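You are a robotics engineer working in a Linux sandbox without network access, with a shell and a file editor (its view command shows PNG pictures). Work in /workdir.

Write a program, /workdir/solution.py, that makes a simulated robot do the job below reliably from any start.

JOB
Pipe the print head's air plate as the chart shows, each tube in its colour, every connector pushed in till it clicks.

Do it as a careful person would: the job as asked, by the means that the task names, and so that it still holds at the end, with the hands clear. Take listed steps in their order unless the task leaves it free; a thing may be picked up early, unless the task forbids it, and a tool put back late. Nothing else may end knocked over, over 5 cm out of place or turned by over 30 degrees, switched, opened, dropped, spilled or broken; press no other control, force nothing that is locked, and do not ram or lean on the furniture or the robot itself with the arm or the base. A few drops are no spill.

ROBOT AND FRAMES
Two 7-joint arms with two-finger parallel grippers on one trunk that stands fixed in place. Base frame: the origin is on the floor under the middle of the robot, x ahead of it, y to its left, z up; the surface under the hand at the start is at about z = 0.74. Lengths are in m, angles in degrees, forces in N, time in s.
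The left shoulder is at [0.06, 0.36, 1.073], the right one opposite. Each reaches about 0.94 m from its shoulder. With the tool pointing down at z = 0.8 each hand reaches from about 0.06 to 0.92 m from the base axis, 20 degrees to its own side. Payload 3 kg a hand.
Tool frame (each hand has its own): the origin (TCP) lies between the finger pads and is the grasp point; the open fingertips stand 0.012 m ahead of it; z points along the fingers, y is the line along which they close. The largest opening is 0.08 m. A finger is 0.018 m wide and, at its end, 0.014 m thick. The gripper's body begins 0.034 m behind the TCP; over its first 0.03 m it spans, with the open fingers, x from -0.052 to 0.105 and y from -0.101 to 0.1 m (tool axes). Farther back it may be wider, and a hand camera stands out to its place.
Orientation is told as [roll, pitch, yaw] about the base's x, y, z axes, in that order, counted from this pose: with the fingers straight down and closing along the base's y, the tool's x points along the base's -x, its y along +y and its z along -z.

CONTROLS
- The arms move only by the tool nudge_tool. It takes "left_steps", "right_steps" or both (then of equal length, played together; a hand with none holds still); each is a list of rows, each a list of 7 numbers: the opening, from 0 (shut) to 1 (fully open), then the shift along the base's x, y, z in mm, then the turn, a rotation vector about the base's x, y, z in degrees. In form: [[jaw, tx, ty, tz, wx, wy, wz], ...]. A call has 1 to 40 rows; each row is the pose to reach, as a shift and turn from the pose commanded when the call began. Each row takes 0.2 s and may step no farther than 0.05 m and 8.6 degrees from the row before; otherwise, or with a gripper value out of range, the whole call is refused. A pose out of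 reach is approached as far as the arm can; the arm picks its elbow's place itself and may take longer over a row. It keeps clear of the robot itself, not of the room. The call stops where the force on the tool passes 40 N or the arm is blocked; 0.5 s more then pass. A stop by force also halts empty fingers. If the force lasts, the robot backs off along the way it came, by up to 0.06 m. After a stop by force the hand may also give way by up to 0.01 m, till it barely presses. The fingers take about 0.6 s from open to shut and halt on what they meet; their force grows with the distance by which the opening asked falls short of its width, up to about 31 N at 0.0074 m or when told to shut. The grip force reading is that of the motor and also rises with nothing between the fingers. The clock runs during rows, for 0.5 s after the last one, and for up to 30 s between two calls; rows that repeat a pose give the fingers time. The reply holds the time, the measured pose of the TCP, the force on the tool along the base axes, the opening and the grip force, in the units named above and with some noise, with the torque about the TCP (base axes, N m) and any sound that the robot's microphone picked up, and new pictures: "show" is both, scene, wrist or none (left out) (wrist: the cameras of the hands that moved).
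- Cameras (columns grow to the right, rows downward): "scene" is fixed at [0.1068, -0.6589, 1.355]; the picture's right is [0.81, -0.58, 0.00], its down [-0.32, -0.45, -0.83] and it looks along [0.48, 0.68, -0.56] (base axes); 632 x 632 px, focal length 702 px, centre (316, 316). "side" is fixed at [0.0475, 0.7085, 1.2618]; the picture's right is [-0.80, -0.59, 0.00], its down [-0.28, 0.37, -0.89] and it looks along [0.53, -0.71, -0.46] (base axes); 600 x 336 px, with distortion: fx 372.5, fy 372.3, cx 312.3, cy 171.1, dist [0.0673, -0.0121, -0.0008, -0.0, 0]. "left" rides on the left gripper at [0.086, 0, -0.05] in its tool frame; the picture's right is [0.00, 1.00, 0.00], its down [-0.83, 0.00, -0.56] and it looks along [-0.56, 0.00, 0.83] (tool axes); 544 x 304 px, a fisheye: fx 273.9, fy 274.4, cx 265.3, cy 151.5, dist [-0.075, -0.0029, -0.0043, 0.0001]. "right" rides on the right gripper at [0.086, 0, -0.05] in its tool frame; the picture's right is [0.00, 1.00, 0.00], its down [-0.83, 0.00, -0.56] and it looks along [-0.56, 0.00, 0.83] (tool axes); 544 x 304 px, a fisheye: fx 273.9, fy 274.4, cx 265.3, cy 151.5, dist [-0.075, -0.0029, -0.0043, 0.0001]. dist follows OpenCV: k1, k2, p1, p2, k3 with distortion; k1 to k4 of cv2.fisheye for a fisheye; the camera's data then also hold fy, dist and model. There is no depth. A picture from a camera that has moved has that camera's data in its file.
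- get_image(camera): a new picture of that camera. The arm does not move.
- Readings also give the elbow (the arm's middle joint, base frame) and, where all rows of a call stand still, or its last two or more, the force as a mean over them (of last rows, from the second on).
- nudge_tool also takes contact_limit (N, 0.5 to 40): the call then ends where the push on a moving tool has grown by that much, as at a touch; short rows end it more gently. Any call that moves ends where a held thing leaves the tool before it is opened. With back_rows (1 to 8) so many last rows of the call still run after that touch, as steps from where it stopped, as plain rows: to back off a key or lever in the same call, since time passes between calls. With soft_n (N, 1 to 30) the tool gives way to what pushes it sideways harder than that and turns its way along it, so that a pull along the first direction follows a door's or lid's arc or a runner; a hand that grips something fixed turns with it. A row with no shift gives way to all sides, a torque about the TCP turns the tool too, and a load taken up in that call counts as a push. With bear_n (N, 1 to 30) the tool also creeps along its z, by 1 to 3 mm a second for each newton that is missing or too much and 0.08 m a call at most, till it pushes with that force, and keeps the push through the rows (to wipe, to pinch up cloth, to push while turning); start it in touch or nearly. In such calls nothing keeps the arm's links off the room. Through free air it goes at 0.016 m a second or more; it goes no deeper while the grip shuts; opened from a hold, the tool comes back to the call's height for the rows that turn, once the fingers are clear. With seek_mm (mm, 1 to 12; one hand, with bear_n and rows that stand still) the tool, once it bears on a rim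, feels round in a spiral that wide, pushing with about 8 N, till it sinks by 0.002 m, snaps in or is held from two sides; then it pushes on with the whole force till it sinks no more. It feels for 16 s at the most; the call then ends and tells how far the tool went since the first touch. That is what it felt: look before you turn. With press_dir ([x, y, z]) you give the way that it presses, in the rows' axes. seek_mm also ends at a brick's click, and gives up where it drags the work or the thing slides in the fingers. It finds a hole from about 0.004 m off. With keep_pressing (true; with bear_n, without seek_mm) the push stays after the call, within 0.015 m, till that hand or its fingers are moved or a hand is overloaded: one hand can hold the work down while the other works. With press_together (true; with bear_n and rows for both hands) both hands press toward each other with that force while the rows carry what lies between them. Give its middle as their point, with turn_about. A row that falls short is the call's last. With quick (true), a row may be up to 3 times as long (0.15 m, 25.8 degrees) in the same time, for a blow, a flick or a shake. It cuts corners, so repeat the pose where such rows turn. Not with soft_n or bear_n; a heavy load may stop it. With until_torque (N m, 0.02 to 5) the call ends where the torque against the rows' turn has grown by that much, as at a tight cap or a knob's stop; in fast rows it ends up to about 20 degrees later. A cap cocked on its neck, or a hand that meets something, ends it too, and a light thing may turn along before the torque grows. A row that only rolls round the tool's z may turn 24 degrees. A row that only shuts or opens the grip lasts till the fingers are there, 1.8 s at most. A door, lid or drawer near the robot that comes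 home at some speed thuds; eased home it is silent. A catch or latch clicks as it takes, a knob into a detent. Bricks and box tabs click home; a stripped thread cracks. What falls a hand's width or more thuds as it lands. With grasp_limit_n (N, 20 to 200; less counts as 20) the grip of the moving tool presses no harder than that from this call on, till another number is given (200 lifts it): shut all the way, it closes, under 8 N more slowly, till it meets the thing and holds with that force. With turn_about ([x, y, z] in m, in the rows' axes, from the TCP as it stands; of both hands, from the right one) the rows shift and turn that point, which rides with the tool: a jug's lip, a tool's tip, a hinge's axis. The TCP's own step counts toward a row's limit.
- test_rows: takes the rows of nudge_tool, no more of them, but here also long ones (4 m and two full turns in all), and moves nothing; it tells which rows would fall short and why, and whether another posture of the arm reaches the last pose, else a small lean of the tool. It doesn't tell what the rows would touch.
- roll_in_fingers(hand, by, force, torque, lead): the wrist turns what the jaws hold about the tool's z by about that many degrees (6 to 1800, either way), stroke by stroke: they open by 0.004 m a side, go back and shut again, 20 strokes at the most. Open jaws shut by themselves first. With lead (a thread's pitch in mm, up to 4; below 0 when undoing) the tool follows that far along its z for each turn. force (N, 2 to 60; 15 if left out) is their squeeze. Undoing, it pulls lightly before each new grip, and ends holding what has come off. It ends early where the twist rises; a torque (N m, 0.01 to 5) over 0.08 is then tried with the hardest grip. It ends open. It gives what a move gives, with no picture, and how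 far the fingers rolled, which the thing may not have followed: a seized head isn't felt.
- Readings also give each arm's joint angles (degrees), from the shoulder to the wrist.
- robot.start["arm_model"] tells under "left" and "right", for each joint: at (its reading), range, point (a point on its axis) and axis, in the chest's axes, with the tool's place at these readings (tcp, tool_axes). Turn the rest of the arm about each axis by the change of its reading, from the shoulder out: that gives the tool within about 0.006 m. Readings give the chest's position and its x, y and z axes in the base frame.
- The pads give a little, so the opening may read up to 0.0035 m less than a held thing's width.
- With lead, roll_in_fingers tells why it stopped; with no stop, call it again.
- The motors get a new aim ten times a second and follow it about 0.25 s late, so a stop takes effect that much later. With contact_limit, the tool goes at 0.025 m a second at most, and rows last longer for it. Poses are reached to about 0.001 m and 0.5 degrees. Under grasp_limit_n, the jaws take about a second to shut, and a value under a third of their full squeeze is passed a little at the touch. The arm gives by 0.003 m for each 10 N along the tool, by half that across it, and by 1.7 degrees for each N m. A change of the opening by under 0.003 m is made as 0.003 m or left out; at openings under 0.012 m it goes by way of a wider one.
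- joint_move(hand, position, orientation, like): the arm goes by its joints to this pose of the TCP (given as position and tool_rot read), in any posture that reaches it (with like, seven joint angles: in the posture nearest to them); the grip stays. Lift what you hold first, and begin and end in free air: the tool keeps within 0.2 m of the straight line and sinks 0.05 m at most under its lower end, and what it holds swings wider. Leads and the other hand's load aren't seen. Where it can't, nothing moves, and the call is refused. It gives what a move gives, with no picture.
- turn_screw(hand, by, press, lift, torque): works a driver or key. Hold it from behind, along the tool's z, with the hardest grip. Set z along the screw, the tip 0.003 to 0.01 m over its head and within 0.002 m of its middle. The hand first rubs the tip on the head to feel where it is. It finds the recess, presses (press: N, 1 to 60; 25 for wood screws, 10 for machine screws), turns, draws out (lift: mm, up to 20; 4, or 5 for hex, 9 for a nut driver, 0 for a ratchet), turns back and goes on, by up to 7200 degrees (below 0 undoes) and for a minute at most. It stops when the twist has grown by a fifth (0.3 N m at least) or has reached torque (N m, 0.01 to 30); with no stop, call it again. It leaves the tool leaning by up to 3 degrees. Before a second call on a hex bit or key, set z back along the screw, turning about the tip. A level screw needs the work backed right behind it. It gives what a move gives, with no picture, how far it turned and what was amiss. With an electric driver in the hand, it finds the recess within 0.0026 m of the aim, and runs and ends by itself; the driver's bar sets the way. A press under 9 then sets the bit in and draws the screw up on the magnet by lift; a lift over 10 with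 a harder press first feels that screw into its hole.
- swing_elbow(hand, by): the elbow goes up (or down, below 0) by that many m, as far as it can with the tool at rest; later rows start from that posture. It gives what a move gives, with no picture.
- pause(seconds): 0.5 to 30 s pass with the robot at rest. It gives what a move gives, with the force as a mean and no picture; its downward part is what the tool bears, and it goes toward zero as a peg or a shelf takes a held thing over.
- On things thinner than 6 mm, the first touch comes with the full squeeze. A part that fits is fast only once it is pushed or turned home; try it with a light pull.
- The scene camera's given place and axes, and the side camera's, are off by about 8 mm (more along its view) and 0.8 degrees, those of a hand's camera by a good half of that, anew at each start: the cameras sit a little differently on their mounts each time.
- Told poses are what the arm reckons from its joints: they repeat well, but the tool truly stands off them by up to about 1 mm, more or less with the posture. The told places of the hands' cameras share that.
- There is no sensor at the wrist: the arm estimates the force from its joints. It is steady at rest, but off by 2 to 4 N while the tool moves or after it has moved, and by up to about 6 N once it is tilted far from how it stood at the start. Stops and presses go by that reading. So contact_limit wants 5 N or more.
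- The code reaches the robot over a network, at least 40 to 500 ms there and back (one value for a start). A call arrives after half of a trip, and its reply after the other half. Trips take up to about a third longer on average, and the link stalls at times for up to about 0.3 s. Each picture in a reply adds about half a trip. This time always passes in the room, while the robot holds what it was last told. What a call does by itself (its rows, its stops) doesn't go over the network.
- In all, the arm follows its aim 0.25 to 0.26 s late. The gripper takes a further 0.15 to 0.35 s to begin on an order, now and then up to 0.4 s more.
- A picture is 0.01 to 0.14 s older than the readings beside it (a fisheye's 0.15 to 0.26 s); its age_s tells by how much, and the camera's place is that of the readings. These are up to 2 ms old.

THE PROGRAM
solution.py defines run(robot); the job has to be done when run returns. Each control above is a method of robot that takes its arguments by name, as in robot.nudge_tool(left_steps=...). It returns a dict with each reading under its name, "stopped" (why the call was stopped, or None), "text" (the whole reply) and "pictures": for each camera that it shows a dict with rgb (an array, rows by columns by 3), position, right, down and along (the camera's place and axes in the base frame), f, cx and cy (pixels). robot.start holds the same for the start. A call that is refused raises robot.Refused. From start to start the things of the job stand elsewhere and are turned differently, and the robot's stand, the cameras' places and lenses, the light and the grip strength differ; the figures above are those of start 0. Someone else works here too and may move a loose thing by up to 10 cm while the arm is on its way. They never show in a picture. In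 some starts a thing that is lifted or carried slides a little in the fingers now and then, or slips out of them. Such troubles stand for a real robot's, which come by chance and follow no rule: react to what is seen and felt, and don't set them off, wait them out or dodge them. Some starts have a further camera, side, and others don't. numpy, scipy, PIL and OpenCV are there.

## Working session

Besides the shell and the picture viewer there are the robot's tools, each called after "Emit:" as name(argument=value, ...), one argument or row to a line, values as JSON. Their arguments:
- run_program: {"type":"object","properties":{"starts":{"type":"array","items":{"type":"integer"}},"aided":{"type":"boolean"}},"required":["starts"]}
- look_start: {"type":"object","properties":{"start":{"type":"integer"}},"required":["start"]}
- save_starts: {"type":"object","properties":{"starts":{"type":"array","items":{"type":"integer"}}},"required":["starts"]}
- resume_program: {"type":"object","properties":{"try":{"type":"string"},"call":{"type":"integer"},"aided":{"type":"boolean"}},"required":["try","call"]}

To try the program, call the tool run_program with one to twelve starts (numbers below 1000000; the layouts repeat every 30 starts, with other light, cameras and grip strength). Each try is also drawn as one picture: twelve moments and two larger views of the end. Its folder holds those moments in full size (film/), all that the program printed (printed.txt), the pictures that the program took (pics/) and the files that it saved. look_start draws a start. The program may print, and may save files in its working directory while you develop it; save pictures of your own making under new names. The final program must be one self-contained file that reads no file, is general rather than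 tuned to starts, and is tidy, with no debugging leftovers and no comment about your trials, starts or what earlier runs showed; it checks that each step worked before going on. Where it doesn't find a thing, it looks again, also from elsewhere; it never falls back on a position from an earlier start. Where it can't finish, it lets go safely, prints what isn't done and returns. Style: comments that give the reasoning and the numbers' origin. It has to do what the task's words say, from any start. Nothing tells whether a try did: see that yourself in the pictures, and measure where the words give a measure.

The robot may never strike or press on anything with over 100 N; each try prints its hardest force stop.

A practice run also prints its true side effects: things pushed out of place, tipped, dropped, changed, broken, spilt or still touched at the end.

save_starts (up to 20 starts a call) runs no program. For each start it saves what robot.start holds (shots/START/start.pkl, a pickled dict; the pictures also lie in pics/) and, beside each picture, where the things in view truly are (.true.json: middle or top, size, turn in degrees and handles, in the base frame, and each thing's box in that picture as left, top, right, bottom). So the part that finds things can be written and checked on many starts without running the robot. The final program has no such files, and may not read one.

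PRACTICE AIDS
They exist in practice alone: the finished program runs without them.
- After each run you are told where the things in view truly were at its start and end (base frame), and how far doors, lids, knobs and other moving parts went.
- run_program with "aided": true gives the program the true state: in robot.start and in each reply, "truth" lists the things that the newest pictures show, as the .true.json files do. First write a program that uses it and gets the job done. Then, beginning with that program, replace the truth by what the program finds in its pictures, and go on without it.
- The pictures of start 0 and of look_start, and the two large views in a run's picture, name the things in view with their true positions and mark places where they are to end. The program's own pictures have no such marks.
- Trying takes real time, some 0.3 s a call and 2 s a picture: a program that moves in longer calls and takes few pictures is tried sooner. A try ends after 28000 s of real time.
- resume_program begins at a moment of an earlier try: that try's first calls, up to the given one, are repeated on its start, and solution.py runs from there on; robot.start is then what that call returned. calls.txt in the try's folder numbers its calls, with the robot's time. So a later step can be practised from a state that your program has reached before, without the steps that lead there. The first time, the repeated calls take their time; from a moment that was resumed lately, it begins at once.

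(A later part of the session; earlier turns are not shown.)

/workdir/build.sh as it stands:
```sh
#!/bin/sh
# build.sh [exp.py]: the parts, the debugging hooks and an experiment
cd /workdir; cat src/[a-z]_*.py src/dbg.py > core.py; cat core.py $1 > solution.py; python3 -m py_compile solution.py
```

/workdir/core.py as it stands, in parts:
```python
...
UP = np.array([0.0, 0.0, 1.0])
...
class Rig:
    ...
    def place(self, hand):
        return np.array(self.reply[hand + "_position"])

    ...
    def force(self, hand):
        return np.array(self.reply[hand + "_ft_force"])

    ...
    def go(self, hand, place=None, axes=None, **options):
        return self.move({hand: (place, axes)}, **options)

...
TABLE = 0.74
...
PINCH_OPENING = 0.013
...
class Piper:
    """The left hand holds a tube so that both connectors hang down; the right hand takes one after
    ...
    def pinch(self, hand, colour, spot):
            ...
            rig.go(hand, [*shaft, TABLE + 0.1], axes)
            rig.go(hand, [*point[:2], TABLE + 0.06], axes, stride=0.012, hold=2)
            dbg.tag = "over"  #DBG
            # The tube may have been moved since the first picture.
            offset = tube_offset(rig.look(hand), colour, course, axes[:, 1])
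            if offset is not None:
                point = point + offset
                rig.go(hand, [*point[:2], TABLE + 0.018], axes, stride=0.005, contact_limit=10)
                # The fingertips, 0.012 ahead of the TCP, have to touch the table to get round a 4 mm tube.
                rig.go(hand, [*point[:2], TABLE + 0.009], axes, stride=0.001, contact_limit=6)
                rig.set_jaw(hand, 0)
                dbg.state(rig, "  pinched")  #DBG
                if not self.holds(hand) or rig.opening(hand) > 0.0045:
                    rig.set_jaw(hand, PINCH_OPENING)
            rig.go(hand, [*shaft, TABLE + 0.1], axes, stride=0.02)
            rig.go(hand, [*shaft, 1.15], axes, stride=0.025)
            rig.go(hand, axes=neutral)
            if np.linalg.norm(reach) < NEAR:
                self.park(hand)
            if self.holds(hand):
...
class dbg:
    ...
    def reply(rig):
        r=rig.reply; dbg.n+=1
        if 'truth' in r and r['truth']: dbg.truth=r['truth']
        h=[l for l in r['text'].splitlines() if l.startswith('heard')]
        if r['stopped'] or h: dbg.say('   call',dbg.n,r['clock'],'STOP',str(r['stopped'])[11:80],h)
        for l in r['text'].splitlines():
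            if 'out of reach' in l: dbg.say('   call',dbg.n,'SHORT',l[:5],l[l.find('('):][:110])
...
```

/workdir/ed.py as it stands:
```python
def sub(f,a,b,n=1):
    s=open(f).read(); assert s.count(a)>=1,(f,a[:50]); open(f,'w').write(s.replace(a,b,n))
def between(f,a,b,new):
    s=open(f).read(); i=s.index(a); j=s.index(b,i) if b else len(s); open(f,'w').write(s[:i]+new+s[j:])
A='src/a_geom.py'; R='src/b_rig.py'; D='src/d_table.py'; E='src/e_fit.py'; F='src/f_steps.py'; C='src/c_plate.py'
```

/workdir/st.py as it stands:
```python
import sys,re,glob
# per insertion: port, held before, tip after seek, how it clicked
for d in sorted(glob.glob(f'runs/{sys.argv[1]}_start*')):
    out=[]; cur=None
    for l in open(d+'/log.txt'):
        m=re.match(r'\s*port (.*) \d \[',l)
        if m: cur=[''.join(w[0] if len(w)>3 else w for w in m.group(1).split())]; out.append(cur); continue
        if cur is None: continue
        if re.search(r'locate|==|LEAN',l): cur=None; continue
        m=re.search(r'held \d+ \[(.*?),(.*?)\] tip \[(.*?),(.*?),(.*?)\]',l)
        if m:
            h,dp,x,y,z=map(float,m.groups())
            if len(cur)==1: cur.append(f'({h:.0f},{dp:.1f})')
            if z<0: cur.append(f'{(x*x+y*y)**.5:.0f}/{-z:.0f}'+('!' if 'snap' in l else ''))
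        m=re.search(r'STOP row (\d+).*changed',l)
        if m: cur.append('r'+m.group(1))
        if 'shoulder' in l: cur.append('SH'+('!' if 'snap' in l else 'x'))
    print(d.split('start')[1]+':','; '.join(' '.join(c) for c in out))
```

Emit:
run_program(
  starts=[777013,20406,31808,46005,58817,61213,70001,88882,99993,150004,333339,654321],
)

```text
start 777013: the program ran to its end; ended at 1473 s after 726 calls; force stops 0; side effects: none; picture: runs/058_start777013/film.png
truly, at the start (base frame, m): black air tube middle [0.326, 0.32, 0.743]; black tube connector middle [0.317, 0.216, 0.746], turned 25.0 degrees; black tube connector middle [0.357, 0.22, 0.746], turned 176.0 degrees; green air tube middle [0.607, 0.276, 0.743]; green tube connector middle [0.612, 0.172, 0.746], turned 33.0 degrees; green tube connector middle [0.651, 0.181, 0.746], turned -176.0 degrees; orange air tube middle [0.533, 0.321, 0.743]; orange tube connector middle [0.511, 0.219, 0.746], turned 26.0 degrees; orange tube connector middle [0.551, 0.218, 0.746], turned 26.0 degrees; green air tube middle [0.372, -0.414, 0.743]; green tube connector middle [0.298, -0.341, 0.746], turned 64.0 degrees; green tube connector middle [0.331, -0.318, 0.746], turned -158.0 degrees; orange air tube middle [0.468, -0.469, 0.743]; orange tube connector middle [0.423, -0.375, 0.746], turned 128.0 degrees; orange tube connector middle [0.461, -0.365, 0.746], turned 32.0 degrees; green air tube middle [0.446, 0.288, 0.743]
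truly, at the end (base frame, m): black air tube middle [0.371, -0.004, 0.872]; black tube connector middle [0.404, 0.046, 0.81], turned 104.0 degrees; black tube connector middle [0.406, -0.025, 0.81], turned 125.0 degrees; green air tube middle [0.461, -0.054, 0.875]; green tube connector middle [0.43, -0.155, 0.81], turned -56.0 degrees; green tube connector middle [0.557, -0.032, 0.809], turned -124.0 degrees; orange air tube middle [0.452, 0.006, 0.87]; orange tube connector middle [0.393, -0.094, 0.809], turned -97.0 degrees; orange tube connector middle [0.557, 0.026, 0.81], turned -109.0 degrees; green air tube middle [0.495, -0.153, 0.872]; green tube connector middle [0.431, -0.217, 0.81], turned -72.0 degrees; green tube connector middle [0.557, -0.217, 0.81], turned -113.0 degrees; orange air tube middle [0.456, -0.083, 0.876]; orange tube connector middle [0.393, -0.156, 0.809], turned -86.0 degrees; orange tube connector middle [0.557, -0.096, 0.809], turned -110.0 degrees; green air tube middle [0.456, 0.028, 0.868]

start 20406: the program ran to its end; ended at 1344 s after 675 calls; force stops 1, the hardest at 40 N; side effects: none; picture: runs/058_start20406/film.png
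truly, at the start (base frame, m): black air tube middle [0.392, 0.297, 0.744]; black tube connector middle [0.323, 0.218, 0.746], turned -34.0 degrees; black tube connector middle [0.357, 0.2, 0.746], turned -30.0 degrees; green air tube middle [0.647, 0.28, 0.743]; green tube connector middle [0.626, 0.178, 0.746], turned 19.0 degrees; green tube connector middle [0.666, 0.178, 0.746], turned 170.0 degrees; orange air tube middle [0.552, 0.311, 0.743]; orange tube connector middle [0.499, 0.221, 0.746], turned 8.0 degrees; orange tube connector middle [0.536, 0.208, 0.746], turned 8.0 degrees; green air tube middle [0.373, -0.453, 0.745]; green tube connector middle [0.313, -0.366, 0.746], turned -157.0 degrees; green tube connector middle [0.356, -0.35, 0.746], turned -160.0 degrees; orange air tube middle [0.411, -0.452, 0.745]; orange tube connector middle [0.426, -0.347, 0.746], turned -17.0 degrees; orange tube connector middle [0.458, -0.362, 0.746], turned -18.0 degrees; green air tube middle [0.434, 0.326, 0.743]
truly, at the end (base frame, m): black air tube middle [0.364, 0.004, 0.885]; black tube connector middle [0.406, -0.025, 0.809], turned -58.0 degrees; black tube connector middle [0.404, 0.046, 0.809], turned -66.0 degrees; green air tube middle [0.462, -0.057, 0.877]; green tube connector middle [0.43, -0.156, 0.809], turned -56.0 degrees; green tube connector middle [0.557, -0.032, 0.81], turned -114.0 degrees; orange air tube middle [0.45, -0.001, 0.878]; orange tube connector middle [0.393, -0.094, 0.809], turned -95.0 degrees; orange tube connector middle [0.557, 0.026, 0.809], turned -120.0 degrees; green air tube middle [0.49, -0.164, 0.882]; green tube connector middle [0.557, -0.217, 0.81], turned 80.0 degrees; green tube connector middle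 [0.43, -0.217, 0.81], turned 108.0 degrees; orange air tube middle [0.456, -0.083, 0.877]; orange tube connector middle [0.393, -0.156, 0.809], turned -95.0 degrees; orange tube connector middle [0.557, -0.096, 0.809], turned -100.0 degrees; green air tube middle [0.459, 0.029, 0.87]

start 31808: the program ran to its end; ended at 1406 s after 676 calls; force stops 0; side effects: none; picture: runs/058_start31808/film.png
truly, at the start (base frame, m): black air tube middle [0.351, 0.256, 0.743]; black tube connector middle [0.322, 0.156, 0.746], turned 14.0 degrees; black tube connector middle [0.362, 0.152, 0.746], turned 165.0 degrees; green air tube middle [0.683, 0.229, 0.743]; green tube connector middle [0.662, 0.127, 0.746], turned 19.0 degrees; green tube connector middle [0.702, 0.126, 0.746], turned 169.0 degrees; orange air tube middle [0.59, 0.217, 0.743]; orange tube connector middle [0.54, 0.126, 0.746], turned 9.0 degrees; orange tube connector middle [0.578, 0.113, 0.746], turned 9.0 degrees; green air tube middle [0.414, -0.496, 0.744]; green tube connector middle [0.342, -0.42, 0.746], turned 33.0 degrees; green tube connector middle [0.376, -0.398, 0.746], turned 34.0 degrees; orange air tube middle [0.467, -0.481, 0.743]; orange tube connector middle [0.455, -0.377, 0.746], turned 148.0 degrees; orange tube connector middle [0.495, -0.38, 0.746], turned 13.0 degrees; green air tube middle [0.439, 0.269, 0.743]
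truly, at the end (base frame, m): black air tube middle [0.348, -0.039, 0.866]; black tube connector middle [0.404, -0.004, 0.809], turned 105.0 degrees; black tube connector middle [0.406, -0.075, 0.809], turned 126.0 degrees; green air tube middle [0.463, -0.025, 0.878]; green tube connector middle [0.43, -0.144, 0.81], turned -55.0 degrees; green tube connector middle [0.557, 0.04, 0.81], turned -115.0 degrees; orange air tube middle [0.451, -0.051, 0.88]; orange tube connector middle [0.393, -0.144, 0.809], turned -96.0 degrees; orange tube connector middle [0.557, -0.024, 0.809], turned -117.0 degrees; green air tube middle [0.489, -0.221, 0.885]; green tube connector middle [0.557, -0.268, 0.81], turned 75.0 degrees; green tube connector middle [0.43, -0.268, 0.809], turned 113.0 degrees; orange air tube middle [0.455, -0.192, 0.873]; orange tube connector middle [0.393, -0.268, 0.81], turned -84.0 degrees; orange tube connector middle [0.557, -0.204, 0.81], turned -109.0 degrees; green air tube middle [0.461, -0.105, 0.875]

start 46005: the program ran to its end; ended at 1371 s after 715 calls; force stops 0; side effects: none; picture: runs/058_start46005/film.png
truly, at the start (base frame, m): black air tube middle [0.309, 0.187, 0.744]; black tube connector middle [0.275, 0.088, 0.746], turned 166.0 degrees; black tube connector middle [0.315, 0.084, 0.746], turned 172.0 degrees; green air tube middle [0.628, 0.303, 0.743]; green tube connector middle [0.572, 0.215, 0.746], turned -3.0 degrees; green tube connector middle [0.609, 0.2, 0.746], turned 148.0 degrees; orange air tube middle [0.493, 0.308, 0.743]; orange tube connector middle [0.476, 0.205, 0.746], turned 30.0 degrees; orange tube connector middle [0.516, 0.207, 0.746], turned 30.0 degrees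; green air tube middle [0.367, -0.423, 0.743]; green tube connector middle [0.366, -0.318, 0.746], turned 18.0 degrees; green tube connector middle [0.405, -0.326, 0.746], turned 159.0 degrees; orange air tube middle [0.459, -0.443, 0.743]; orange tube connector middle [0.438, -0.34, 0.746], turned 103.0 degrees; orange tube connector middle [0.478, -0.34, 0.746], turned 19.0 degrees; green air tube middle [0.356, 0.265, 0.743]
truly, at the end (base frame, m): black air tube middle [0.404, -0.031, 0.849]; black tube connector middle [0.404, 0.046, 0.81], turned 104.0 degrees; black tube connector middle [0.406, -0.026, 0.81], turned 111.0 degrees; green air tube middle [0.461, -0.055, 0.876]; green tube connector middle [0.43, -0.155, 0.81], turned -56.0 degrees; green tube connector middle [0.557, -0.032, 0.809], turned -122.0 degrees; orange air tube middle [0.45, -0.005, 0.878]; orange tube connector middle [0.557, 0.026, 0.809], turned 52.0 degrees; orange tube connector middle [0.393, -0.094, 0.809], turned 85.0 degrees; green air tube middle [0.497, -0.152, 0.869]; green tube connector middle [0.43, -0.217, 0.81], turned -74.0 degrees; green tube connector middle [0.557, -0.217, 0.81], turned -114.0 degrees; orange air tube middle [0.455, -0.083, 0.876]; orange tube connector middle [0.393, -0.156, 0.809], turned -86.0 degrees; orange tube connector middle [0.557, -0.096, 0.809], turned -110.0 degrees; green air tube middle [0.479, 0.002, 0.861]

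start 58817: the program ran to its end; ended at 1444 s after 701 calls; force stops 0; side effects: none; picture: runs/058_start58817/film.png
truly, at the start (base frame, m): black air tube middle [0.322, 0.236, 0.743]; black tube connector middle [0.309, 0.133, 0.746], turned 23.0 degrees; black tube connector middle [0.349, 0.135, 0.746], turned 174.0 degrees; green air tube middle [0.559, 0.244, 0.743]; green tube connector middle [0.569, 0.14, 0.746], turned 35.0 degrees; green tube connector middle [0.607, 0.151, 0.746], turned -174.0 degrees; orange air tube middle [0.498, 0.221, 0.743]; orange tube connector middle [0.483, 0.117, 0.746], turned 41.0 degrees; orange tube connector middle [0.523, 0.119, 0.746], turned 56.0 degrees; green air tube middle [0.365, -0.477, 0.743]; green tube connector middle [0.351, -0.374, 0.746], turned 25.0 degrees; green tube connector middle [0.392, -0.376, 0.746], turned 165.0 degrees; orange air tube middle [0.479, -0.506, 0.743]; orange tube connector middle [0.444, -0.408, 0.746], turned 112.0 degrees; orange tube connector middle [0.484, -0.402, 0.746], turned 27.0 degrees; green air tube middle [0.443, 0.269, 0.743]
truly, at the end (base frame, m): black air tube middle [0.346, -0.037, 0.861]; black tube connector middle [0.404, -0.004, 0.81], turned 103.0 degrees; black tube connector middle [0.406, -0.075, 0.809], turned 126.0 degrees; green air tube middle [0.46, -0.107, 0.875]; green tube connector middle [0.557, -0.082, 0.809], turned 51.0 degrees; green tube connector middle [0.43, -0.205, 0.811], turned 126.0 degrees; orange air tube middle [0.451, -0.05, 0.879]; orange tube connector middle [0.393, -0.144, 0.809], turned -96.0 degrees; orange tube connector middle [0.557, -0.024, 0.809], turned -110.0 degrees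; green air tube middle [0.489, -0.218, 0.88]; green tube connector middle [0.557, -0.268, 0.809], turned 75.0 degrees; green tube connector middle [0.43, -0.268, 0.809], turned 113.0 degrees; orange air tube middle [0.454, -0.131, 0.874]; orange tube connector middle [0.557, -0.146, 0.811], turned 71.0 degrees; orange tube connector middle [0.393, -0.206, 0.809], turned 110.0 degrees; green air tube middle [0.461, -0.023, 0.875]

start 61213: the program ran to its end; ended at 1447 s after 703 calls; force stops 0; side effects: none; picture: runs/058_start61213/film.png
truly, at the start (base frame, m): black air tube middle [0.326, 0.32, 0.743]; black tube connector middle [0.317, 0.216, 0.746], turned 25.0 degrees; black tube connector middle [0.357, 0.22, 0.746], turned 176.0 degrees; green air tube middle [0.607, 0.276, 0.743]; green tube connector middle [0.612, 0.172, 0.746], turned 33.0 degrees; green tube connector middle [0.651, 0.181, 0.746], turned -176.0 degrees; orange air tube middle [0.533, 0.321, 0.743]; orange tube connector middle [0.511, 0.219, 0.746], turned 26.0 degrees; orange tube connector middle [0.551, 0.218, 0.746], turned 26.0 degrees; green air tube middle [0.372, -0.414, 0.743]; green tube connector middle [0.298, -0.341, 0.746], turned 64.0 degrees; green tube connector middle [0.331, -0.318, 0.746], turned -158.0 degrees; orange air tube middle [0.468, -0.469, 0.743]; orange tube connector middle [0.423, -0.375, 0.746], turned 128.0 degrees; orange tube connector middle [0.461, -0.365, 0.746], turned 32.0 degrees; green air tube middle [0.446, 0.288, 0.743]
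truly, at the end (base frame, m): black air tube middle [0.406, -0.009, 0.853]; black tube connector middle [0.404, 0.045, 0.81], turned 105.0 degrees; black tube connector middle [0.406, -0.026, 0.809], turned 124.0 degrees; green air tube middle [0.461, -0.058, 0.877]; green tube connector middle [0.43, -0.156, 0.809], turned -57.0 degrees; green tube connector middle [0.557, -0.032, 0.81], turned -108.0 degrees; orange air tube middle [0.453, -0.002, 0.883]; orange tube connector middle [0.393, -0.094, 0.81], turned -92.0 degrees; orange tube connector middle [0.557, 0.026, 0.809], turned -110.0 degrees; green air tube middle [0.495, -0.153, 0.871]; green tube connector middle [0.43, -0.217, 0.81], turned -75.0 degrees; green tube connector middle [0.557, -0.217, 0.81], turned -112.0 degrees; orange air tube middle [0.455, -0.084, 0.878]; orange tube connector middle [0.393, -0.156, 0.809], turned -85.0 degrees; orange tube connector middle [0.557, -0.096, 0.809], turned -106.0 degrees; green air tube middle [0.462, 0.025, 0.877]

start 70001: the program ran to its end; ended at 1466 s after 719 calls; force stops 0; side effects: none; picture: runs/058_start70001/film.png
truly, at the start (base frame, m): black air tube middle [0.369, 0.41, 0.742]; black tube connector middle [0.41, 0.314, 0.746], turned -146.0 degrees; black tube connector middle [0.443, 0.336, 0.747], turned -150.0 degrees; green air tube middle [0.678, 0.38, 0.744]; green tube connector middle [0.693, 0.278, 0.746], turned 17.0 degrees; green tube connector middle [0.732, 0.289, 0.746], turned 21.0 degrees; orange air tube middle [0.622, 0.42, 0.745]; orange tube connector middle [0.595, 0.318, 0.746], turned 176.0 degrees; orange tube connector middle [0.635, 0.317, 0.746], turned 176.0 degrees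; green air tube middle [0.432, -0.331, 0.743]; green tube connector middle [0.385, -0.238, 0.746], turned 45.0 degrees; green tube connector middle [0.423, -0.227, 0.746], turned -175.0 degrees; orange air tube middle [0.577, -0.318, 0.743]; orange tube connector middle [0.532, -0.224, 0.746], turned 117.0 degrees; orange tube connector middle [0.571, -0.214, 0.746], turned 33.0 degrees; green air tube middle [0.448, 0.294, 0.743]
truly, at the end (base frame, m): black air tube middle [0.447, 0.106, 0.87]; black tube connector middle [0.503, 0.146, 0.81], turned 104.0 degrees; black tube connector middle [0.505, 0.075, 0.809], turned 125.0 degrees; green air tube middle [0.556, 0.119, 0.864]; green tube connector middle [0.657, 0.19, 0.81], turned 51.0 degrees; green tube connector middle [0.53, 0.006, 0.81], turned 132.0 degrees; orange air tube middle [0.55, 0.099, 0.879]; orange tube connector middle [0.493, 0.006, 0.809], turned -95.0 degrees; orange tube connector middle [0.657, 0.126, 0.81], turned -109.0 degrees; green air tube middle [0.589, -0.068, 0.881]; green tube connector middle [0.657, -0.118, 0.81], turned 85.0 degrees; green tube connector middle [0.53, -0.118, 0.81], turned 108.0 degrees; orange air tube middle [0.557, -0.04, 0.874]; orange tube connector middle [0.657, -0.054, 0.81], turned 71.0 degrees; orange tube connector middle [0.493, -0.118, 0.809], turned 106.0 degrees; green air tube middle [0.565, 0.046, 0.875]

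start 88882: the program ran to its end; ended at 1631 s after 753 calls; force stops 0; side effects: none; picture: runs/058_start88882/film.png
truly, at the start (base frame, m): black air tube middle [0.407, 0.213, 0.743]; black tube connector middle [0.388, 0.11, 0.746], turned 20.0 degrees; black tube connector middle [0.428, 0.11, 0.746], turned 170.0 degrees; green air tube middle [0.768, 0.11, 0.743]; green tube connector middle [0.79, 0.008, 0.746], turned 42.0 degrees; green tube connector middle [0.827, 0.024, 0.746], turned -167.0 degrees; orange air tube middle [0.564, 0.193, 0.744]; orange tube connector middle [0.598, 0.093, 0.746], turned 29.0 degrees; orange tube connector middle [0.631, 0.114, 0.746], turned 30.0 degrees; green air tube middle [0.429, -0.517, 0.743]; green tube connector middle [0.434, -0.412, 0.746], turned 15.0 degrees; green tube connector middle [0.473, -0.422, 0.746], turned 155.0 degrees; orange air tube middle [0.57, -0.555, 0.743]; orange tube connector middle [0.528, -0.459, 0.746], turned 143.0 degrees; orange tube connector middle [0.553, -0.455, 0.746], turned -177.0 degrees; green air tube middle [0.526, 0.178, 0.744]
truly, at the end (base frame, m): black air tube middle [0.445, -0.081, 0.853]; black tube connector middle [0.506, -0.125, 0.809], turned -56.0 degrees; black tube connector middle [0.504, -0.054, 0.809], turned -70.0 degrees; green air tube middle [0.561, -0.074, 0.875]; green tube connector middle [0.53, -0.194, 0.81], turned -55.0 degrees; green tube connector middle [0.657, -0.01, 0.81], turned -114.0 degrees; orange air tube middle [0.55, -0.103, 0.881]; orange tube connector middle [0.656, -0.074, 0.81], turned 50.0 degrees; orange tube connector middle [0.493, -0.193, 0.81], turned 97.0 degrees; green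 air tube middle [0.588, -0.271, 0.884]; green tube connector middle [0.657, -0.318, 0.809], turned 78.0 degrees; green tube connector middle [0.53, -0.318, 0.809], turned 108.0 degrees; orange air tube middle [0.556, -0.182, 0.876]; orange tube connector middle [0.657, -0.196, 0.809], turned 72.0 degrees; orange tube connector middle [0.493, -0.256, 0.81], turned 113.0 degrees; green air tube middle [0.561, -0.157, 0.876]

start 99993: the program ran to its end; ended at 1397 s after 703 calls; force stops 0; side effects: none; picture: runs/058_start99993/film.png
truly, at the start (base frame, m): black air tube middle [0.468, 0.395, 0.743]; black tube connector middle [0.436, 0.296, 0.746], turned 12.0 degrees; black tube connector middle [0.476, 0.291, 0.746], turned 163.0 degrees; green air tube middle [0.756, 0.37, 0.743]; green tube connector middle [0.711, 0.275, 0.746], turned 4.0 degrees; green tube connector middle [0.75, 0.265, 0.746], turned 155.0 degrees; orange air tube middle [0.654, 0.419, 0.743]; orange tube connector middle [0.63, 0.317, 0.746], turned 25.0 degrees; orange tube connector middle [0.669, 0.316, 0.746], turned 25.0 degrees; green air tube middle [0.558, -0.347, 0.744]; green tube connector middle [0.52, -0.243, 0.746], turned 18.0 degrees; green tube connector middle [0.561, -0.25, 0.747], turned -159.0 degrees; orange air tube middle [0.608, -0.335, 0.744]; orange tube connector middle [0.6, -0.234, 0.746], turned 169.0 degrees; orange tube connector middle [0.642, -0.232, 0.746], turned 169.0 degrees; green air tube middle [0.588, 0.404, 0.743]
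truly, at the end (base frame, m): black air tube middle [0.498, 0.113, 0.876]; black tube connector middle [0.556, 0.075, 0.81], turned -53.0 degrees; black tube connector middle [0.554, 0.146, 0.81], turned -59.0 degrees; green air tube middle [0.612, 0.042, 0.877]; green tube connector middle [0.58, -0.056, 0.809], turned -56.0 degrees; green tube connector middle [0.707, 0.068, 0.81], turned -115.0 degrees; orange air tube middle [0.602, 0.098, 0.882]; orange tube connector middle [0.543, 0.007, 0.81], turned -97.0 degrees; orange tube connector middle [0.707, 0.126, 0.81], turned -110.0 degrees; green air tube middle [0.639, -0.073, 0.886]; green tube connector middle [0.707, -0.118, 0.809], turned 78.0 degrees; green tube connector middle [0.581, -0.118, 0.81], turned 106.0 degrees; orange air tube middle [0.606, 0.016, 0.879]; orange tube connector middle [0.543, -0.056, 0.811], turned -85.0 degrees; orange tube connector middle [0.707, 0.004, 0.81], turned -109.0 degrees; green air tube middle [0.612, 0.125, 0.877]

start 150004: the program ran to its end; ended at 1432 s after 711 calls; force stops 0; side effects: none; picture: runs/058_start150004/film.png
truly, at the start (base frame, m): black air tube middle [0.376, 0.266, 0.743]; black tube connector middle [0.381, 0.162, 0.746], turned 137.0 degrees; black tube connector middle [0.419, 0.171, 0.746], turned -177.0 degrees; green air tube middle [0.819, 0.228, 0.743]; green tube connector middle [0.742, 0.157, 0.746], turned -18.0 degrees; green tube connector middle [0.774, 0.134, 0.746], turned 133.0 degrees; orange air tube middle [0.632, 0.258, 0.743]; orange tube connector middle [0.583, 0.165, 0.746], turned 11.0 degrees; orange tube connector middle [0.622, 0.154, 0.746], turned 11.0 degrees;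 green air tube middle [0.398, -0.439, 0.743]; green tube connector middle [0.377, -0.337, 0.746], turned 29.0 degrees; green tube connector middle [0.418, -0.337, 0.746], turned 169.0 degrees; orange air tube middle [0.588, -0.502, 0.743]; orange tube connector middle [0.523, -0.42, 0.746], turned 131.0 degrees; orange tube connector middle [0.558, -0.402, 0.746], turned 46.0 degrees; green air tube middle [0.53, 0.28, 0.743]
truly, at the end (base frame, m): black air tube middle [0.449, -0.038, 0.869]; black tube connector middle [0.504, -0.004, 0.809], turned 106.0 degrees; black tube connector middle [0.506, -0.075, 0.809], turned 127.0 degrees; green air tube middle [0.56, -0.107, 0.874]; green tube connector middle [0.53, -0.206, 0.81], turned -55.0 degrees; green tube connector middle [0.657, -0.082, 0.809], turned -111.0 degrees; orange air tube middle [0.55, -0.051, 0.879]; orange tube connector middle [0.657, -0.024, 0.809], turned 51.0 degrees; orange tube connector middle [0.493, -0.144, 0.809], turned 86.0 degrees; green air tube middle [0.588, -0.218, 0.881]; green tube connector middle [0.657, -0.268, 0.811], turned 82.0 degrees; green tube connector middle [0.53, -0.268, 0.809], turned 111.0 degrees; orange air tube middle [0.557, -0.131, 0.874]; orange tube connector middle [0.657, -0.146, 0.809], turned 73.0 degrees; orange tube connector middle [0.493, -0.206, 0.809], turned 96.0 degrees; green air tube middle [0.561, -0.024, 0.876]

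start 333339: the program ran to its end; ended at 1389 s after 697 calls; force stops 0; side effects: none; picture: runs/058_start333339/film.png
truly, at the start (base frame, m): black air tube middle [0.337, 0.242, 0.743]; black tube connector middle [0.339, 0.138, 0.746], turned 31.0 degrees; black tube connector middle [0.378, 0.146, 0.746], turned -178.0 degrees; green air tube middle [0.656, 0.275, 0.743]; green tube connector middle [0.625, 0.175, 0.746], turned 13.0 degrees; green tube connector middle [0.664, 0.17, 0.746], turned 163.0 degrees; orange air tube middle [0.517, 0.25, 0.745]; orange tube connector middle [0.54, 0.144, 0.746], turned 23.0 degrees; orange tube connector middle [0.578, 0.167, 0.746], turned 29.0 degrees; green air tube middle [0.39, -0.498, 0.743]; green tube connector middle [0.388, -0.393, 0.746], turned 19.0 degrees; green tube connector middle [0.428, -0.4, 0.746], turned 159.0 degrees; orange air tube middle [0.504, -0.47, 0.743]; orange tube connector middle [0.475, -0.369, 0.746], turned 108.0 degrees; orange tube connector middle [0.515, -0.366, 0.746], turned 24.0 degrees; green air tube middle [0.491, 0.273, 0.747]
truly, at the end (base frame, m): black air tube middle [0.397, -0.039, 0.863]; black tube connector middle [0.454, -0.004, 0.81], turned 105.0 degrees; black tube connector middle [0.456, -0.075, 0.81], turned 125.0 degrees; green air tube middle [0.509, -0.021, 0.87]; green tube connector middle [0.48, -0.143, 0.81], turned -54.0 degrees; green tube connector middle [0.607, 0.04, 0.809], turned -115.0 degrees; orange air tube middle [0.5, -0.054, 0.879]; orange tube connector middle [0.607, -0.024, 0.81], turned 52.0 degrees; orange tube connector middle [0.443, -0.144, 0.809], turned 88.0 degrees; green air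 tube middle [0.539, -0.219, 0.88]; green tube connector middle [0.607, -0.268, 0.809], turned 78.0 degrees; green tube connector middle [0.48, -0.268, 0.809], turned 122.0 degrees; orange air tube middle [0.508, -0.131, 0.875]; orange tube connector middle [0.607, -0.146, 0.809], turned 75.0 degrees; orange tube connector middle [0.443, -0.206, 0.809], turned 111.0 degrees; green air tube middle [0.51, -0.106, 0.875]

start 654321: the program ran to its end; ended at 1405 s after 697 calls; force stops 0; side effects: none; picture: runs/058_start654321/film.png
truly, at the start (base frame, m): black air tube middle [0.362, 0.268, 0.743]; black tube connector middle [0.375, 0.164, 0.746], turned 37.0 degrees; black tube connector middle [0.413, 0.177, 0.746], turned -172.0 degrees; green air tube middle [0.69, 0.299, 0.743]; green tube connector middle [0.666, 0.197, 0.746], turned 17.0 degrees; green tube connector middle [0.706, 0.196, 0.746], turned 167.0 degrees; orange air tube middle [0.577, 0.33, 0.743]; orange tube connector middle [0.533, 0.235, 0.746], turned 14.0 degrees; orange tube connector middle [0.572, 0.226, 0.746], turned 14.0 degrees; green air tube middle [0.383, -0.446, 0.743]; green tube connector middle [0.399, -0.342, 0.746], turned 9.0 degrees; green tube connector middle [0.437, -0.356, 0.746], turned 149.0 degrees; orange air tube middle [0.525, -0.44, 0.743]; orange tube connector middle [0.502, -0.338, 0.746], turned 105.0 degrees; orange tube connector middle [0.542, -0.336, 0.746], turned 21.0 degrees; green air tube middle [0.461, 0.28, 0.743]
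truly, at the end (base frame, m): black air tube middle [0.396, 0.012, 0.863]; black tube connector middle [0.454, 0.046, 0.809], turned 105.0 degrees; black tube connector middle [0.456, -0.025, 0.809], turned 126.0 degrees; green air tube middle [0.508, -0.06, 0.872]; green tube connector middle [0.607, -0.032, 0.811], turned 53.0 degrees; green tube connector middle [0.48, -0.156, 0.81], turned 125.0 degrees; orange air tube middle [0.501, 0.0, 0.878]; orange tube connector middle [0.443, -0.094, 0.809], turned -95.0 degrees; orange tube connector middle [0.607, 0.026, 0.809], turned -114.0 degrees; green air tube middle [0.545, -0.152, 0.868]; green tube connector middle [0.48, -0.217, 0.81], turned -74.0 degrees; green tube connector middle [0.607, -0.217, 0.81], turned -111.0 degrees; orange air tube middle [0.506, -0.079, 0.872]; orange tube connector middle [0.607, -0.096, 0.81], turned 73.0 degrees; orange tube connector middle [0.443, -0.156, 0.809], turned 104.0 degrees; green air tube middle [0.51, 0.025, 0.872]
```

```bash
cd /workdir && python st.py 058 | cut -c1-420; for d in runs/058_start*; do echo "$d: $(cat $d/printed.txt | tr '\n' '|') none=$(grep -c 'held none' $d/log.txt) $(grep -cE 'TROUBLE|CAUGHT' $d/log.txt) snaps=$(grep -E '^ +call' $d/log.txt | grep -c snap) $(grep 'pressed [0-9]' $d/log.txt | awk '{printf "%s%s ",$3,($NF=="snap"?"":"NO")}')"; done; grep -n -B3 -A3 "passed its" runs/058_start20406/log.txt | cut -c1-260
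```

```text
150004: AIR (7,-0.6) 1/10!; P (6,-3.2) 2/10!; SD (6,-6.4) 0/10!; 1A (9,-5.2) 1/10!; SUP (6,-5.2) 1/10!; 1B (7,-4.0) 1/11!; FD (8,-5.6) 1/10!; 2A (7,-4.0) 1/8; FUP (9,-4.8) 0/10!; 2B (9,-5.6) 2/9!; LD (6,-2.9) 1/10!; 3B (6,-6.4) 1/10!; LUP (7,-3.6) 1/6; 3A (7,-5.9) 2/11!
20406: AIR (6,1.0) 1/9!; P (6,-7.5) 1/10!; SD (7,-6.3) 2/8; 1A (9,-5.1) 1/10!; SUP (6,-5.5) 1/10!; 1B (6,-4.4) 0/10!; FD (6,-5.1) 2/10!; 2A (7,-3.3) 1/10!; FUP (7,-5.9) 2/11!; 2B (9,-6.7) 2/10!; LD (8,-6.3) 1/10!; 3B (5,-4.7) 1/10!; LUP (9,-5.9) 2/10!; 3A (9,-6.7) 1/9!
31808: AIR (6,-0.7) 0/10!; P (8,-5.2) 1/10!; SD (7,-4.4) 1/10!; 1A (7,-4.0) 0/10!; SUP (8,-5.6) 1/10!; 1B (7,-5.5) 2/11!; FD (6,-4.4) 0/10!; 2A (8,-3.2) 1/10!; FUP (8,-2.9) 0/10!; 2B (5,-5.2) 1/10!; LD (6,-4.8) 1/11!; 3B (6,-6.0) 1/10!; LUP (8,-5.9) 1/10!; 3A (6,-3.6) 1/10!
333339: AIR (7,-2.9) 2/6; P (6,-4.0) 1/8; SD (8,-5.1) 1/10!; 1A (6,-2.6) 1/7; SUP (7,-5.5) 2/10!; 1B (8,-6.2) 1/10!; FD (6,-4.7) 1/11!; 2A (6,-0.4) 0/10!; FUP (8,-6.3) 2/10!; 2B (6,-5.9) 2/11!; LD (8,-6.3) 2/10!; 3B (6,-5.1) 0/10!; LUP (8,-5.1) 1/10!; 3A (6,-4.0) 1/10!
46005: AIR (9,-1.1) 0/10!; P (8,-5.1) 2/7; SD (6,-4.0) 1/11!; 1A (8,-2.5) 0/10!; SUP (7,-5.9) 1/10!; 1B (7,-4.4) 0/10!; FD (6,-5.1) 1/10!; 2A (6,-4.8) 1/10!; FUP (8,-5.2) 0/10!; 2B (6,-5.1) 1/10!; LD (9,-5.5) 1/11!; 3B (7,-5.5) 0/10!; LUP (7,-5.5) 1/10!; 3A (6,-3.3) 0/10! r39
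58817: AIR (8,-2.7) 1/10!; P (6,-5.0) 1/10!; SD (7,-4.7) 1/5; 1A (6,-5.0) 0/11!; SUP (9,-6.7) 1/10!; 1B (7,-6.0) 1/11!; FD (8,-3.7) 0/11!; 2A (6,-4.3) 0/9!; FUP (9,-4.7) 1/7; 2B (8,-5.0) 0/11!; LD (8,-5.3) 1/10!; 3B (7,-5.0) 0/11!; LUP (7,-5.3) 1/10!; 3A (6,-5.0) 1/10!
61213: AIR (8,-0.7) 1/7; P (9,-2.9) 1/10!; SD (6,-6.7) 1/6; 1A (10,-4.4) 1/9; SUP (7,-5.9) 1/10!; 1B (9,-5.9) 1/10!; FD (7,-5.9) 1/7; 2A (8,-4.4) 1/10!; FUP (8,-6.3) 1/10!; 2B (7,-5.1) 1/10!; LD (9,-5.5) 1/9!; 3B (6,-6.3) 1/10!; LUP (8,-4.8) 1/7; 3A (9,-5.5) 1/10! r39
654321: AIR (7,-2.5) 1/11!; P (7,-4.4) 1/11!; SD (9,-5.6) 1/7; 1A (8,-3.2) 1/11!; SUP (7,-4.8) 1/10!; 1B (7,-5.5) 1/11!; FD (7,-4.0) 1/6; 2A (9,-4.0) 2/10!; FUP (8,-5.6) 2/6; 2B (8,-6.3) 1/10!; LD (8,-6.4) 0/6; 3B (5,-4.4) 1/10!; LUP (8,-4.4) 1/10!; 3A (6,-5.5) 1/10! r39
70001: AIR (7,-0.5) 1/6; P (6,-4.7) 0/10!; SD (7,-5.4) 2/11!; 1A (8,-5.4) 1/11!; SUP (8,-5.7) 1/8; 1B (6,-1.7) 1/11!; FD (8,-5.7) 1/10!; 2A (10,-4.3) 0/11!; FUP (10,-6.5) 0/6; 2B (7,-3.7) 0/9!; LD (5,-5.0) 2/11!; 3B (7,-4.3) 1/11!; LUP (10,-5.0) 2/7; 3A (6,-5.0) 1/9!
777013: AIR (8,-1.5) 0/10!; P (6,-6.1) 1/8; SD (6,-5.7) 2/10!; 1A (8,-5.3) 1/10!; SUP (7,-6.2) 1/7; 1B (6,-6.1) 2/10!; FD (8,-6.6) 1/10!; 2A (10,-4.4) 1/11!; FUP (8,-6.6) 2/10!; 2B (8,-6.1) 2/10!; LD (9,-4.0) 1/9!; 3B (7,-6.6) 2/10!; LUP (8,-4.9) 1/10!; 3A (7,-4.0) 0/8 r39
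88882: AIR (8,0.9) 0/10!; P (7,-4.4) 0/10!; SD (8,-5.1) 0/10!; 1A (9,-4.4) 1/10!; SUP (8,-4.4) 0/6; 1B (7,-7.4) 1/8; FD (8,-6.3) 1/10!; 2A (8,-5.5) 2/8; FUP (8,-4.7) 1/10!; 2B (6,-4.4) 1/10!; LD (7,-4.4) 0/8; 3B (7,-4.7) 1/10!; LUP (7,-4.0) 1/10!; 3A (8,-7.4) 1/10!
99993: AIR (8,-1.8) 1/10!; P (9,-5.5) 0/8; SD (9,-5.5) 2/5; 1A (8,-5.5) 1/10!; SUP (8,-5.1) 2/10!; 1B (6,-4.4) 1/9; FD (8,-4.4) 1/10!; 2A (8,-4.4) 1/10!; FUP (8,-4.4) 2/6; 2B (7,-4.4) 1/8; LD (8,-5.5) 1/10!; 3B (8,-5.9) 0/9; LUP (8,-4.8) 1/10!; 3A (9,-7.4) 2/10!
runs/058_start150004:  none=2 0 snaps=14 24 24 
runs/058_start20406:  none=0 0 snaps=14 24 
runs/058_start31808:  none=0 0 snaps=14 
runs/058_start333339:  none=0 0 snaps=14 23 12 24 
runs/058_start46005:  none=2 0 snaps=14 12 
runs/058_start58817:  none=1 0 snaps=14 24 24 
runs/058_start61213:  none=0 0 snaps=14 24 24 23 24 23 
runs/058_start654321:  none=0 0 snaps=14 24 24 23 23 
runs/058_start70001:  none=0 0 snaps=14 24 24 24 19 
runs/058_start777013:  none=1 0 snaps=14 11 23 23 
runs/058_start88882:  none=0 0 snaps=14 24 12 24 24 
runs/058_start99993:  none=0 0 snaps=14 12 24 12 24 23 23 
2-== AIR call 24 t 41.3 real 44 l [0.46,0.36,1.12] [0,0,-90] op 0.08 q [0,-28,0,139,0,69,-90] r [0.46,-0.201,1.12] [0,-10,90] op 0.08 q [18,-24,0,137,10,64,-76]
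3-  best left black 1.25 [0.381,0.313,0.744] -121.9696 0.113
4-  over 0.0 0.8214
5:   call 33 56.0 STOP row 7 (left hand): the force on the tool passed its limit at 40 N (th []
6-  pinched call 34 t 57.6 real 67 l [0.382,0.313,0.753] [0,0,-122] op 0.003 q [9,18,3,165,14,-3,-124] r [0.46,-0.201,1.12] [0,-10,90] op 0.08 q [18,-24,0,137,10,64,-76]
7-  locate 44 off [-8.8,-5.6,-14.9] tilt [-3.4,-0.8] 0.81 0.93 
8-   held 48 [6.5,1.0]  op 0.0126
```

```bash
cd /workdir && cat vend.py; python vend.py 058; python - <<'EOF'
from ed import *
sub(F,'''                # The fingertips, 0.012 ahead of the TCP, have to touch the table to get round a 4 mm tube.
                rig.go(hand, [*point[:2], TABLE + 0.009], axes, stride=0.001, contact_limit=6)
''','''                # The fingertips, 0.012 ahead of the TCP, have to touch the table to get round a 4 mm tube.
                # Nothing cushions that touch, so it is made at 2.5 mm a second.
                rig.go(hand, [*point[:2], TABLE + 0.009], axes, stride=0.0005, contact_limit=6)
''')
EOF
cat > exp.py <<'EOF'

def run(robot):
    p = Piper(robot); rig = p.rig
    rig.jaw = {"left": PINCH_OPENING / 0.08, "right": 1}
    start, axes = rig.place("left"), rig.axes("left")
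    for stride in (0.001, 0.0005, 0.001, 0.0005, 0.001, 0.0005):
        rig.go("left", [*start[:2], TABLE + 0.009], axes, stride=stride, contact_limit=6)
        print(stride, rig.place("left")[2], rig.force("left"), rig.reply["stopped"][:85])
        rig.go("left", start + UP * 0.01, axes, stride=0.005)
        rig.go("left", start, axes, stride=0.005, contact_limit=10)
EOF
./build.sh exp.py; sed -n 30,34p runs/058_start20406/calls.txt
```

```text
import cv2,glob,sys,json,pickle,numpy as np
# end pictures of a run, cropped round the plate
ims=[]
for d in sorted(glob.glob(f'runs/{sys.argv[1]}_start*')):
    im=cv2.imread(sorted(glob.glob(d+'/s*_end.png'))[-1]); c=json.load(open(sorted(f for f in glob.glob(d+'/pics/*scene.json'))[-1]))
    m=pickle.load(open(d+'/cal.pkl','rb'))[0]+[0,0,.02]-np.array(c['position']); z=m@c['along']; cx,cy=int(c['cx']+c['f']*(m@c['right'])/z),int(c['cy']+c['f']*(m@c['down'])/z)
    w=int(c['f']*.21/z); k=np.pad(im,((300,300),(300,300),(0,0)))[cy+300-int(w*.8):cy+300+int(w*.8),cx+300-w:cx+300+w]
    k=cv2.resize(k,(410,328),interpolation=cv2.INTER_CUBIC); cv2.putText(k,d[5:],(3,15),0,.5,(0,255,255),1); ims.append(k)
while len(ims)%4: ims.append(ims[0]*0)
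cv2.imwrite('v/a.png',np.vstack([np.hstack(ims[i:i+4]) for i in range(0,len(ims),4)]))
30 51.6 s nudge_tool
31 51.7 s get_image
32 54.1 s nudge_tool
33 56.0 s nudge_tool
34 57.6 s nudge_tool
```

Emit:
resume_program(
  try="058_start20406",
  call=32,
)

```text
start 20406: the program ran to its end; ended at 87 s after 18 calls; force stops 1, the hardest at 41 N; side effects: none; picture: runs/059_start20406/film.png
truly, at the start (base frame, m): black air tube middle [0.392, 0.297, 0.744]; black tube connector middle [0.323, 0.218, 0.746], turned -34.0 degrees; black tube connector middle [0.357, 0.2, 0.746], turned -30.0 degrees; green air tube middle [0.647, 0.28, 0.743]; green tube connector middle [0.626, 0.178, 0.746], turned 19.0 degrees; green tube connector middle [0.666, 0.178, 0.746], turned 170.0 degrees; orange air tube middle [0.552, 0.311, 0.743]; orange tube connector middle [0.499, 0.221, 0.746], turned 8.0 degrees; orange tube connector middle [0.536, 0.208, 0.746], turned 8.0 degrees; green air tube middle [0.373, -0.453, 0.745]; green tube connector middle [0.313, -0.366, 0.746], turned -157.0 degrees; green tube connector middle [0.356, -0.35, 0.746], turned -160.0 degrees; orange air tube middle [0.411, -0.452, 0.745]; orange tube connector middle [0.426, -0.347, 0.746], turned -17.0 degrees; orange tube connector middle [0.458, -0.362, 0.746], turned -18.0 degrees; green air tube middle [0.434, 0.326, 0.743]
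truly, at the end (base frame, m): black air tube middle [0.392, 0.298, 0.744]; black tube connector middle [0.322, 0.219, 0.747], turned -33.0 degrees; black tube connector middle [0.356, 0.2, 0.747], turned -29.0 degrees; green air tube middle [0.647, 0.28, 0.743]; green tube connector middle [0.626, 0.178, 0.746], turned 19.0 degrees; green tube connector middle [0.666, 0.178, 0.746], turned 170.0 degrees; orange air tube middle [0.552, 0.311, 0.743]; orange tube connector middle [0.499, 0.221, 0.746], turned 8.0 degrees; orange tube connector middle [0.536, 0.208, 0.746], turned 8.0 degrees; green air tube middle [0.373, -0.453, 0.745]; green tube connector middle [0.313, -0.366, 0.746], turned -157.0 degrees; green tube connector middle [0.356, -0.35, 0.746], turned -160.0 degrees; orange air tube middle [0.411, -0.452, 0.745]; orange tube connector middle [0.426, -0.347, 0.746], turned -17.0 degrees; orange tube connector middle [0.458, -0.362, 0.746], turned -18.0 degrees; green air tube middle [0.434, 0.326, 0.743]
0.001 0.7525 [-0.4 -0.6  0.1] stopped in row 9 (left hand): the force on the tool changed by as much as was asked; 
0.0005 0.7529 [0.2 0.8 0.5] stopped in row 16 (left hand): the force on the tool changed by as much as was asked;
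0.001 0.7525 [-0.1  0.1  0.5] stopped in row 8 (left hand): the force on the tool changed by as much as was asked; 
0.0005 0.7526 [-1.1  0.5  0.6] stopped in row 16 (left hand): the force on the tool changed by as much as was asked;
0.001 0.7527 [ 0.3 -0.1 -0.5] stopped in row 9 (left hand): the force on the tool passed its limit at 41 N (the rea
0.0005 0.7526 [-0.2  1.3  0.9] stopped in row 16 (left hand): the force on the tool changed by as much as was asked;
```

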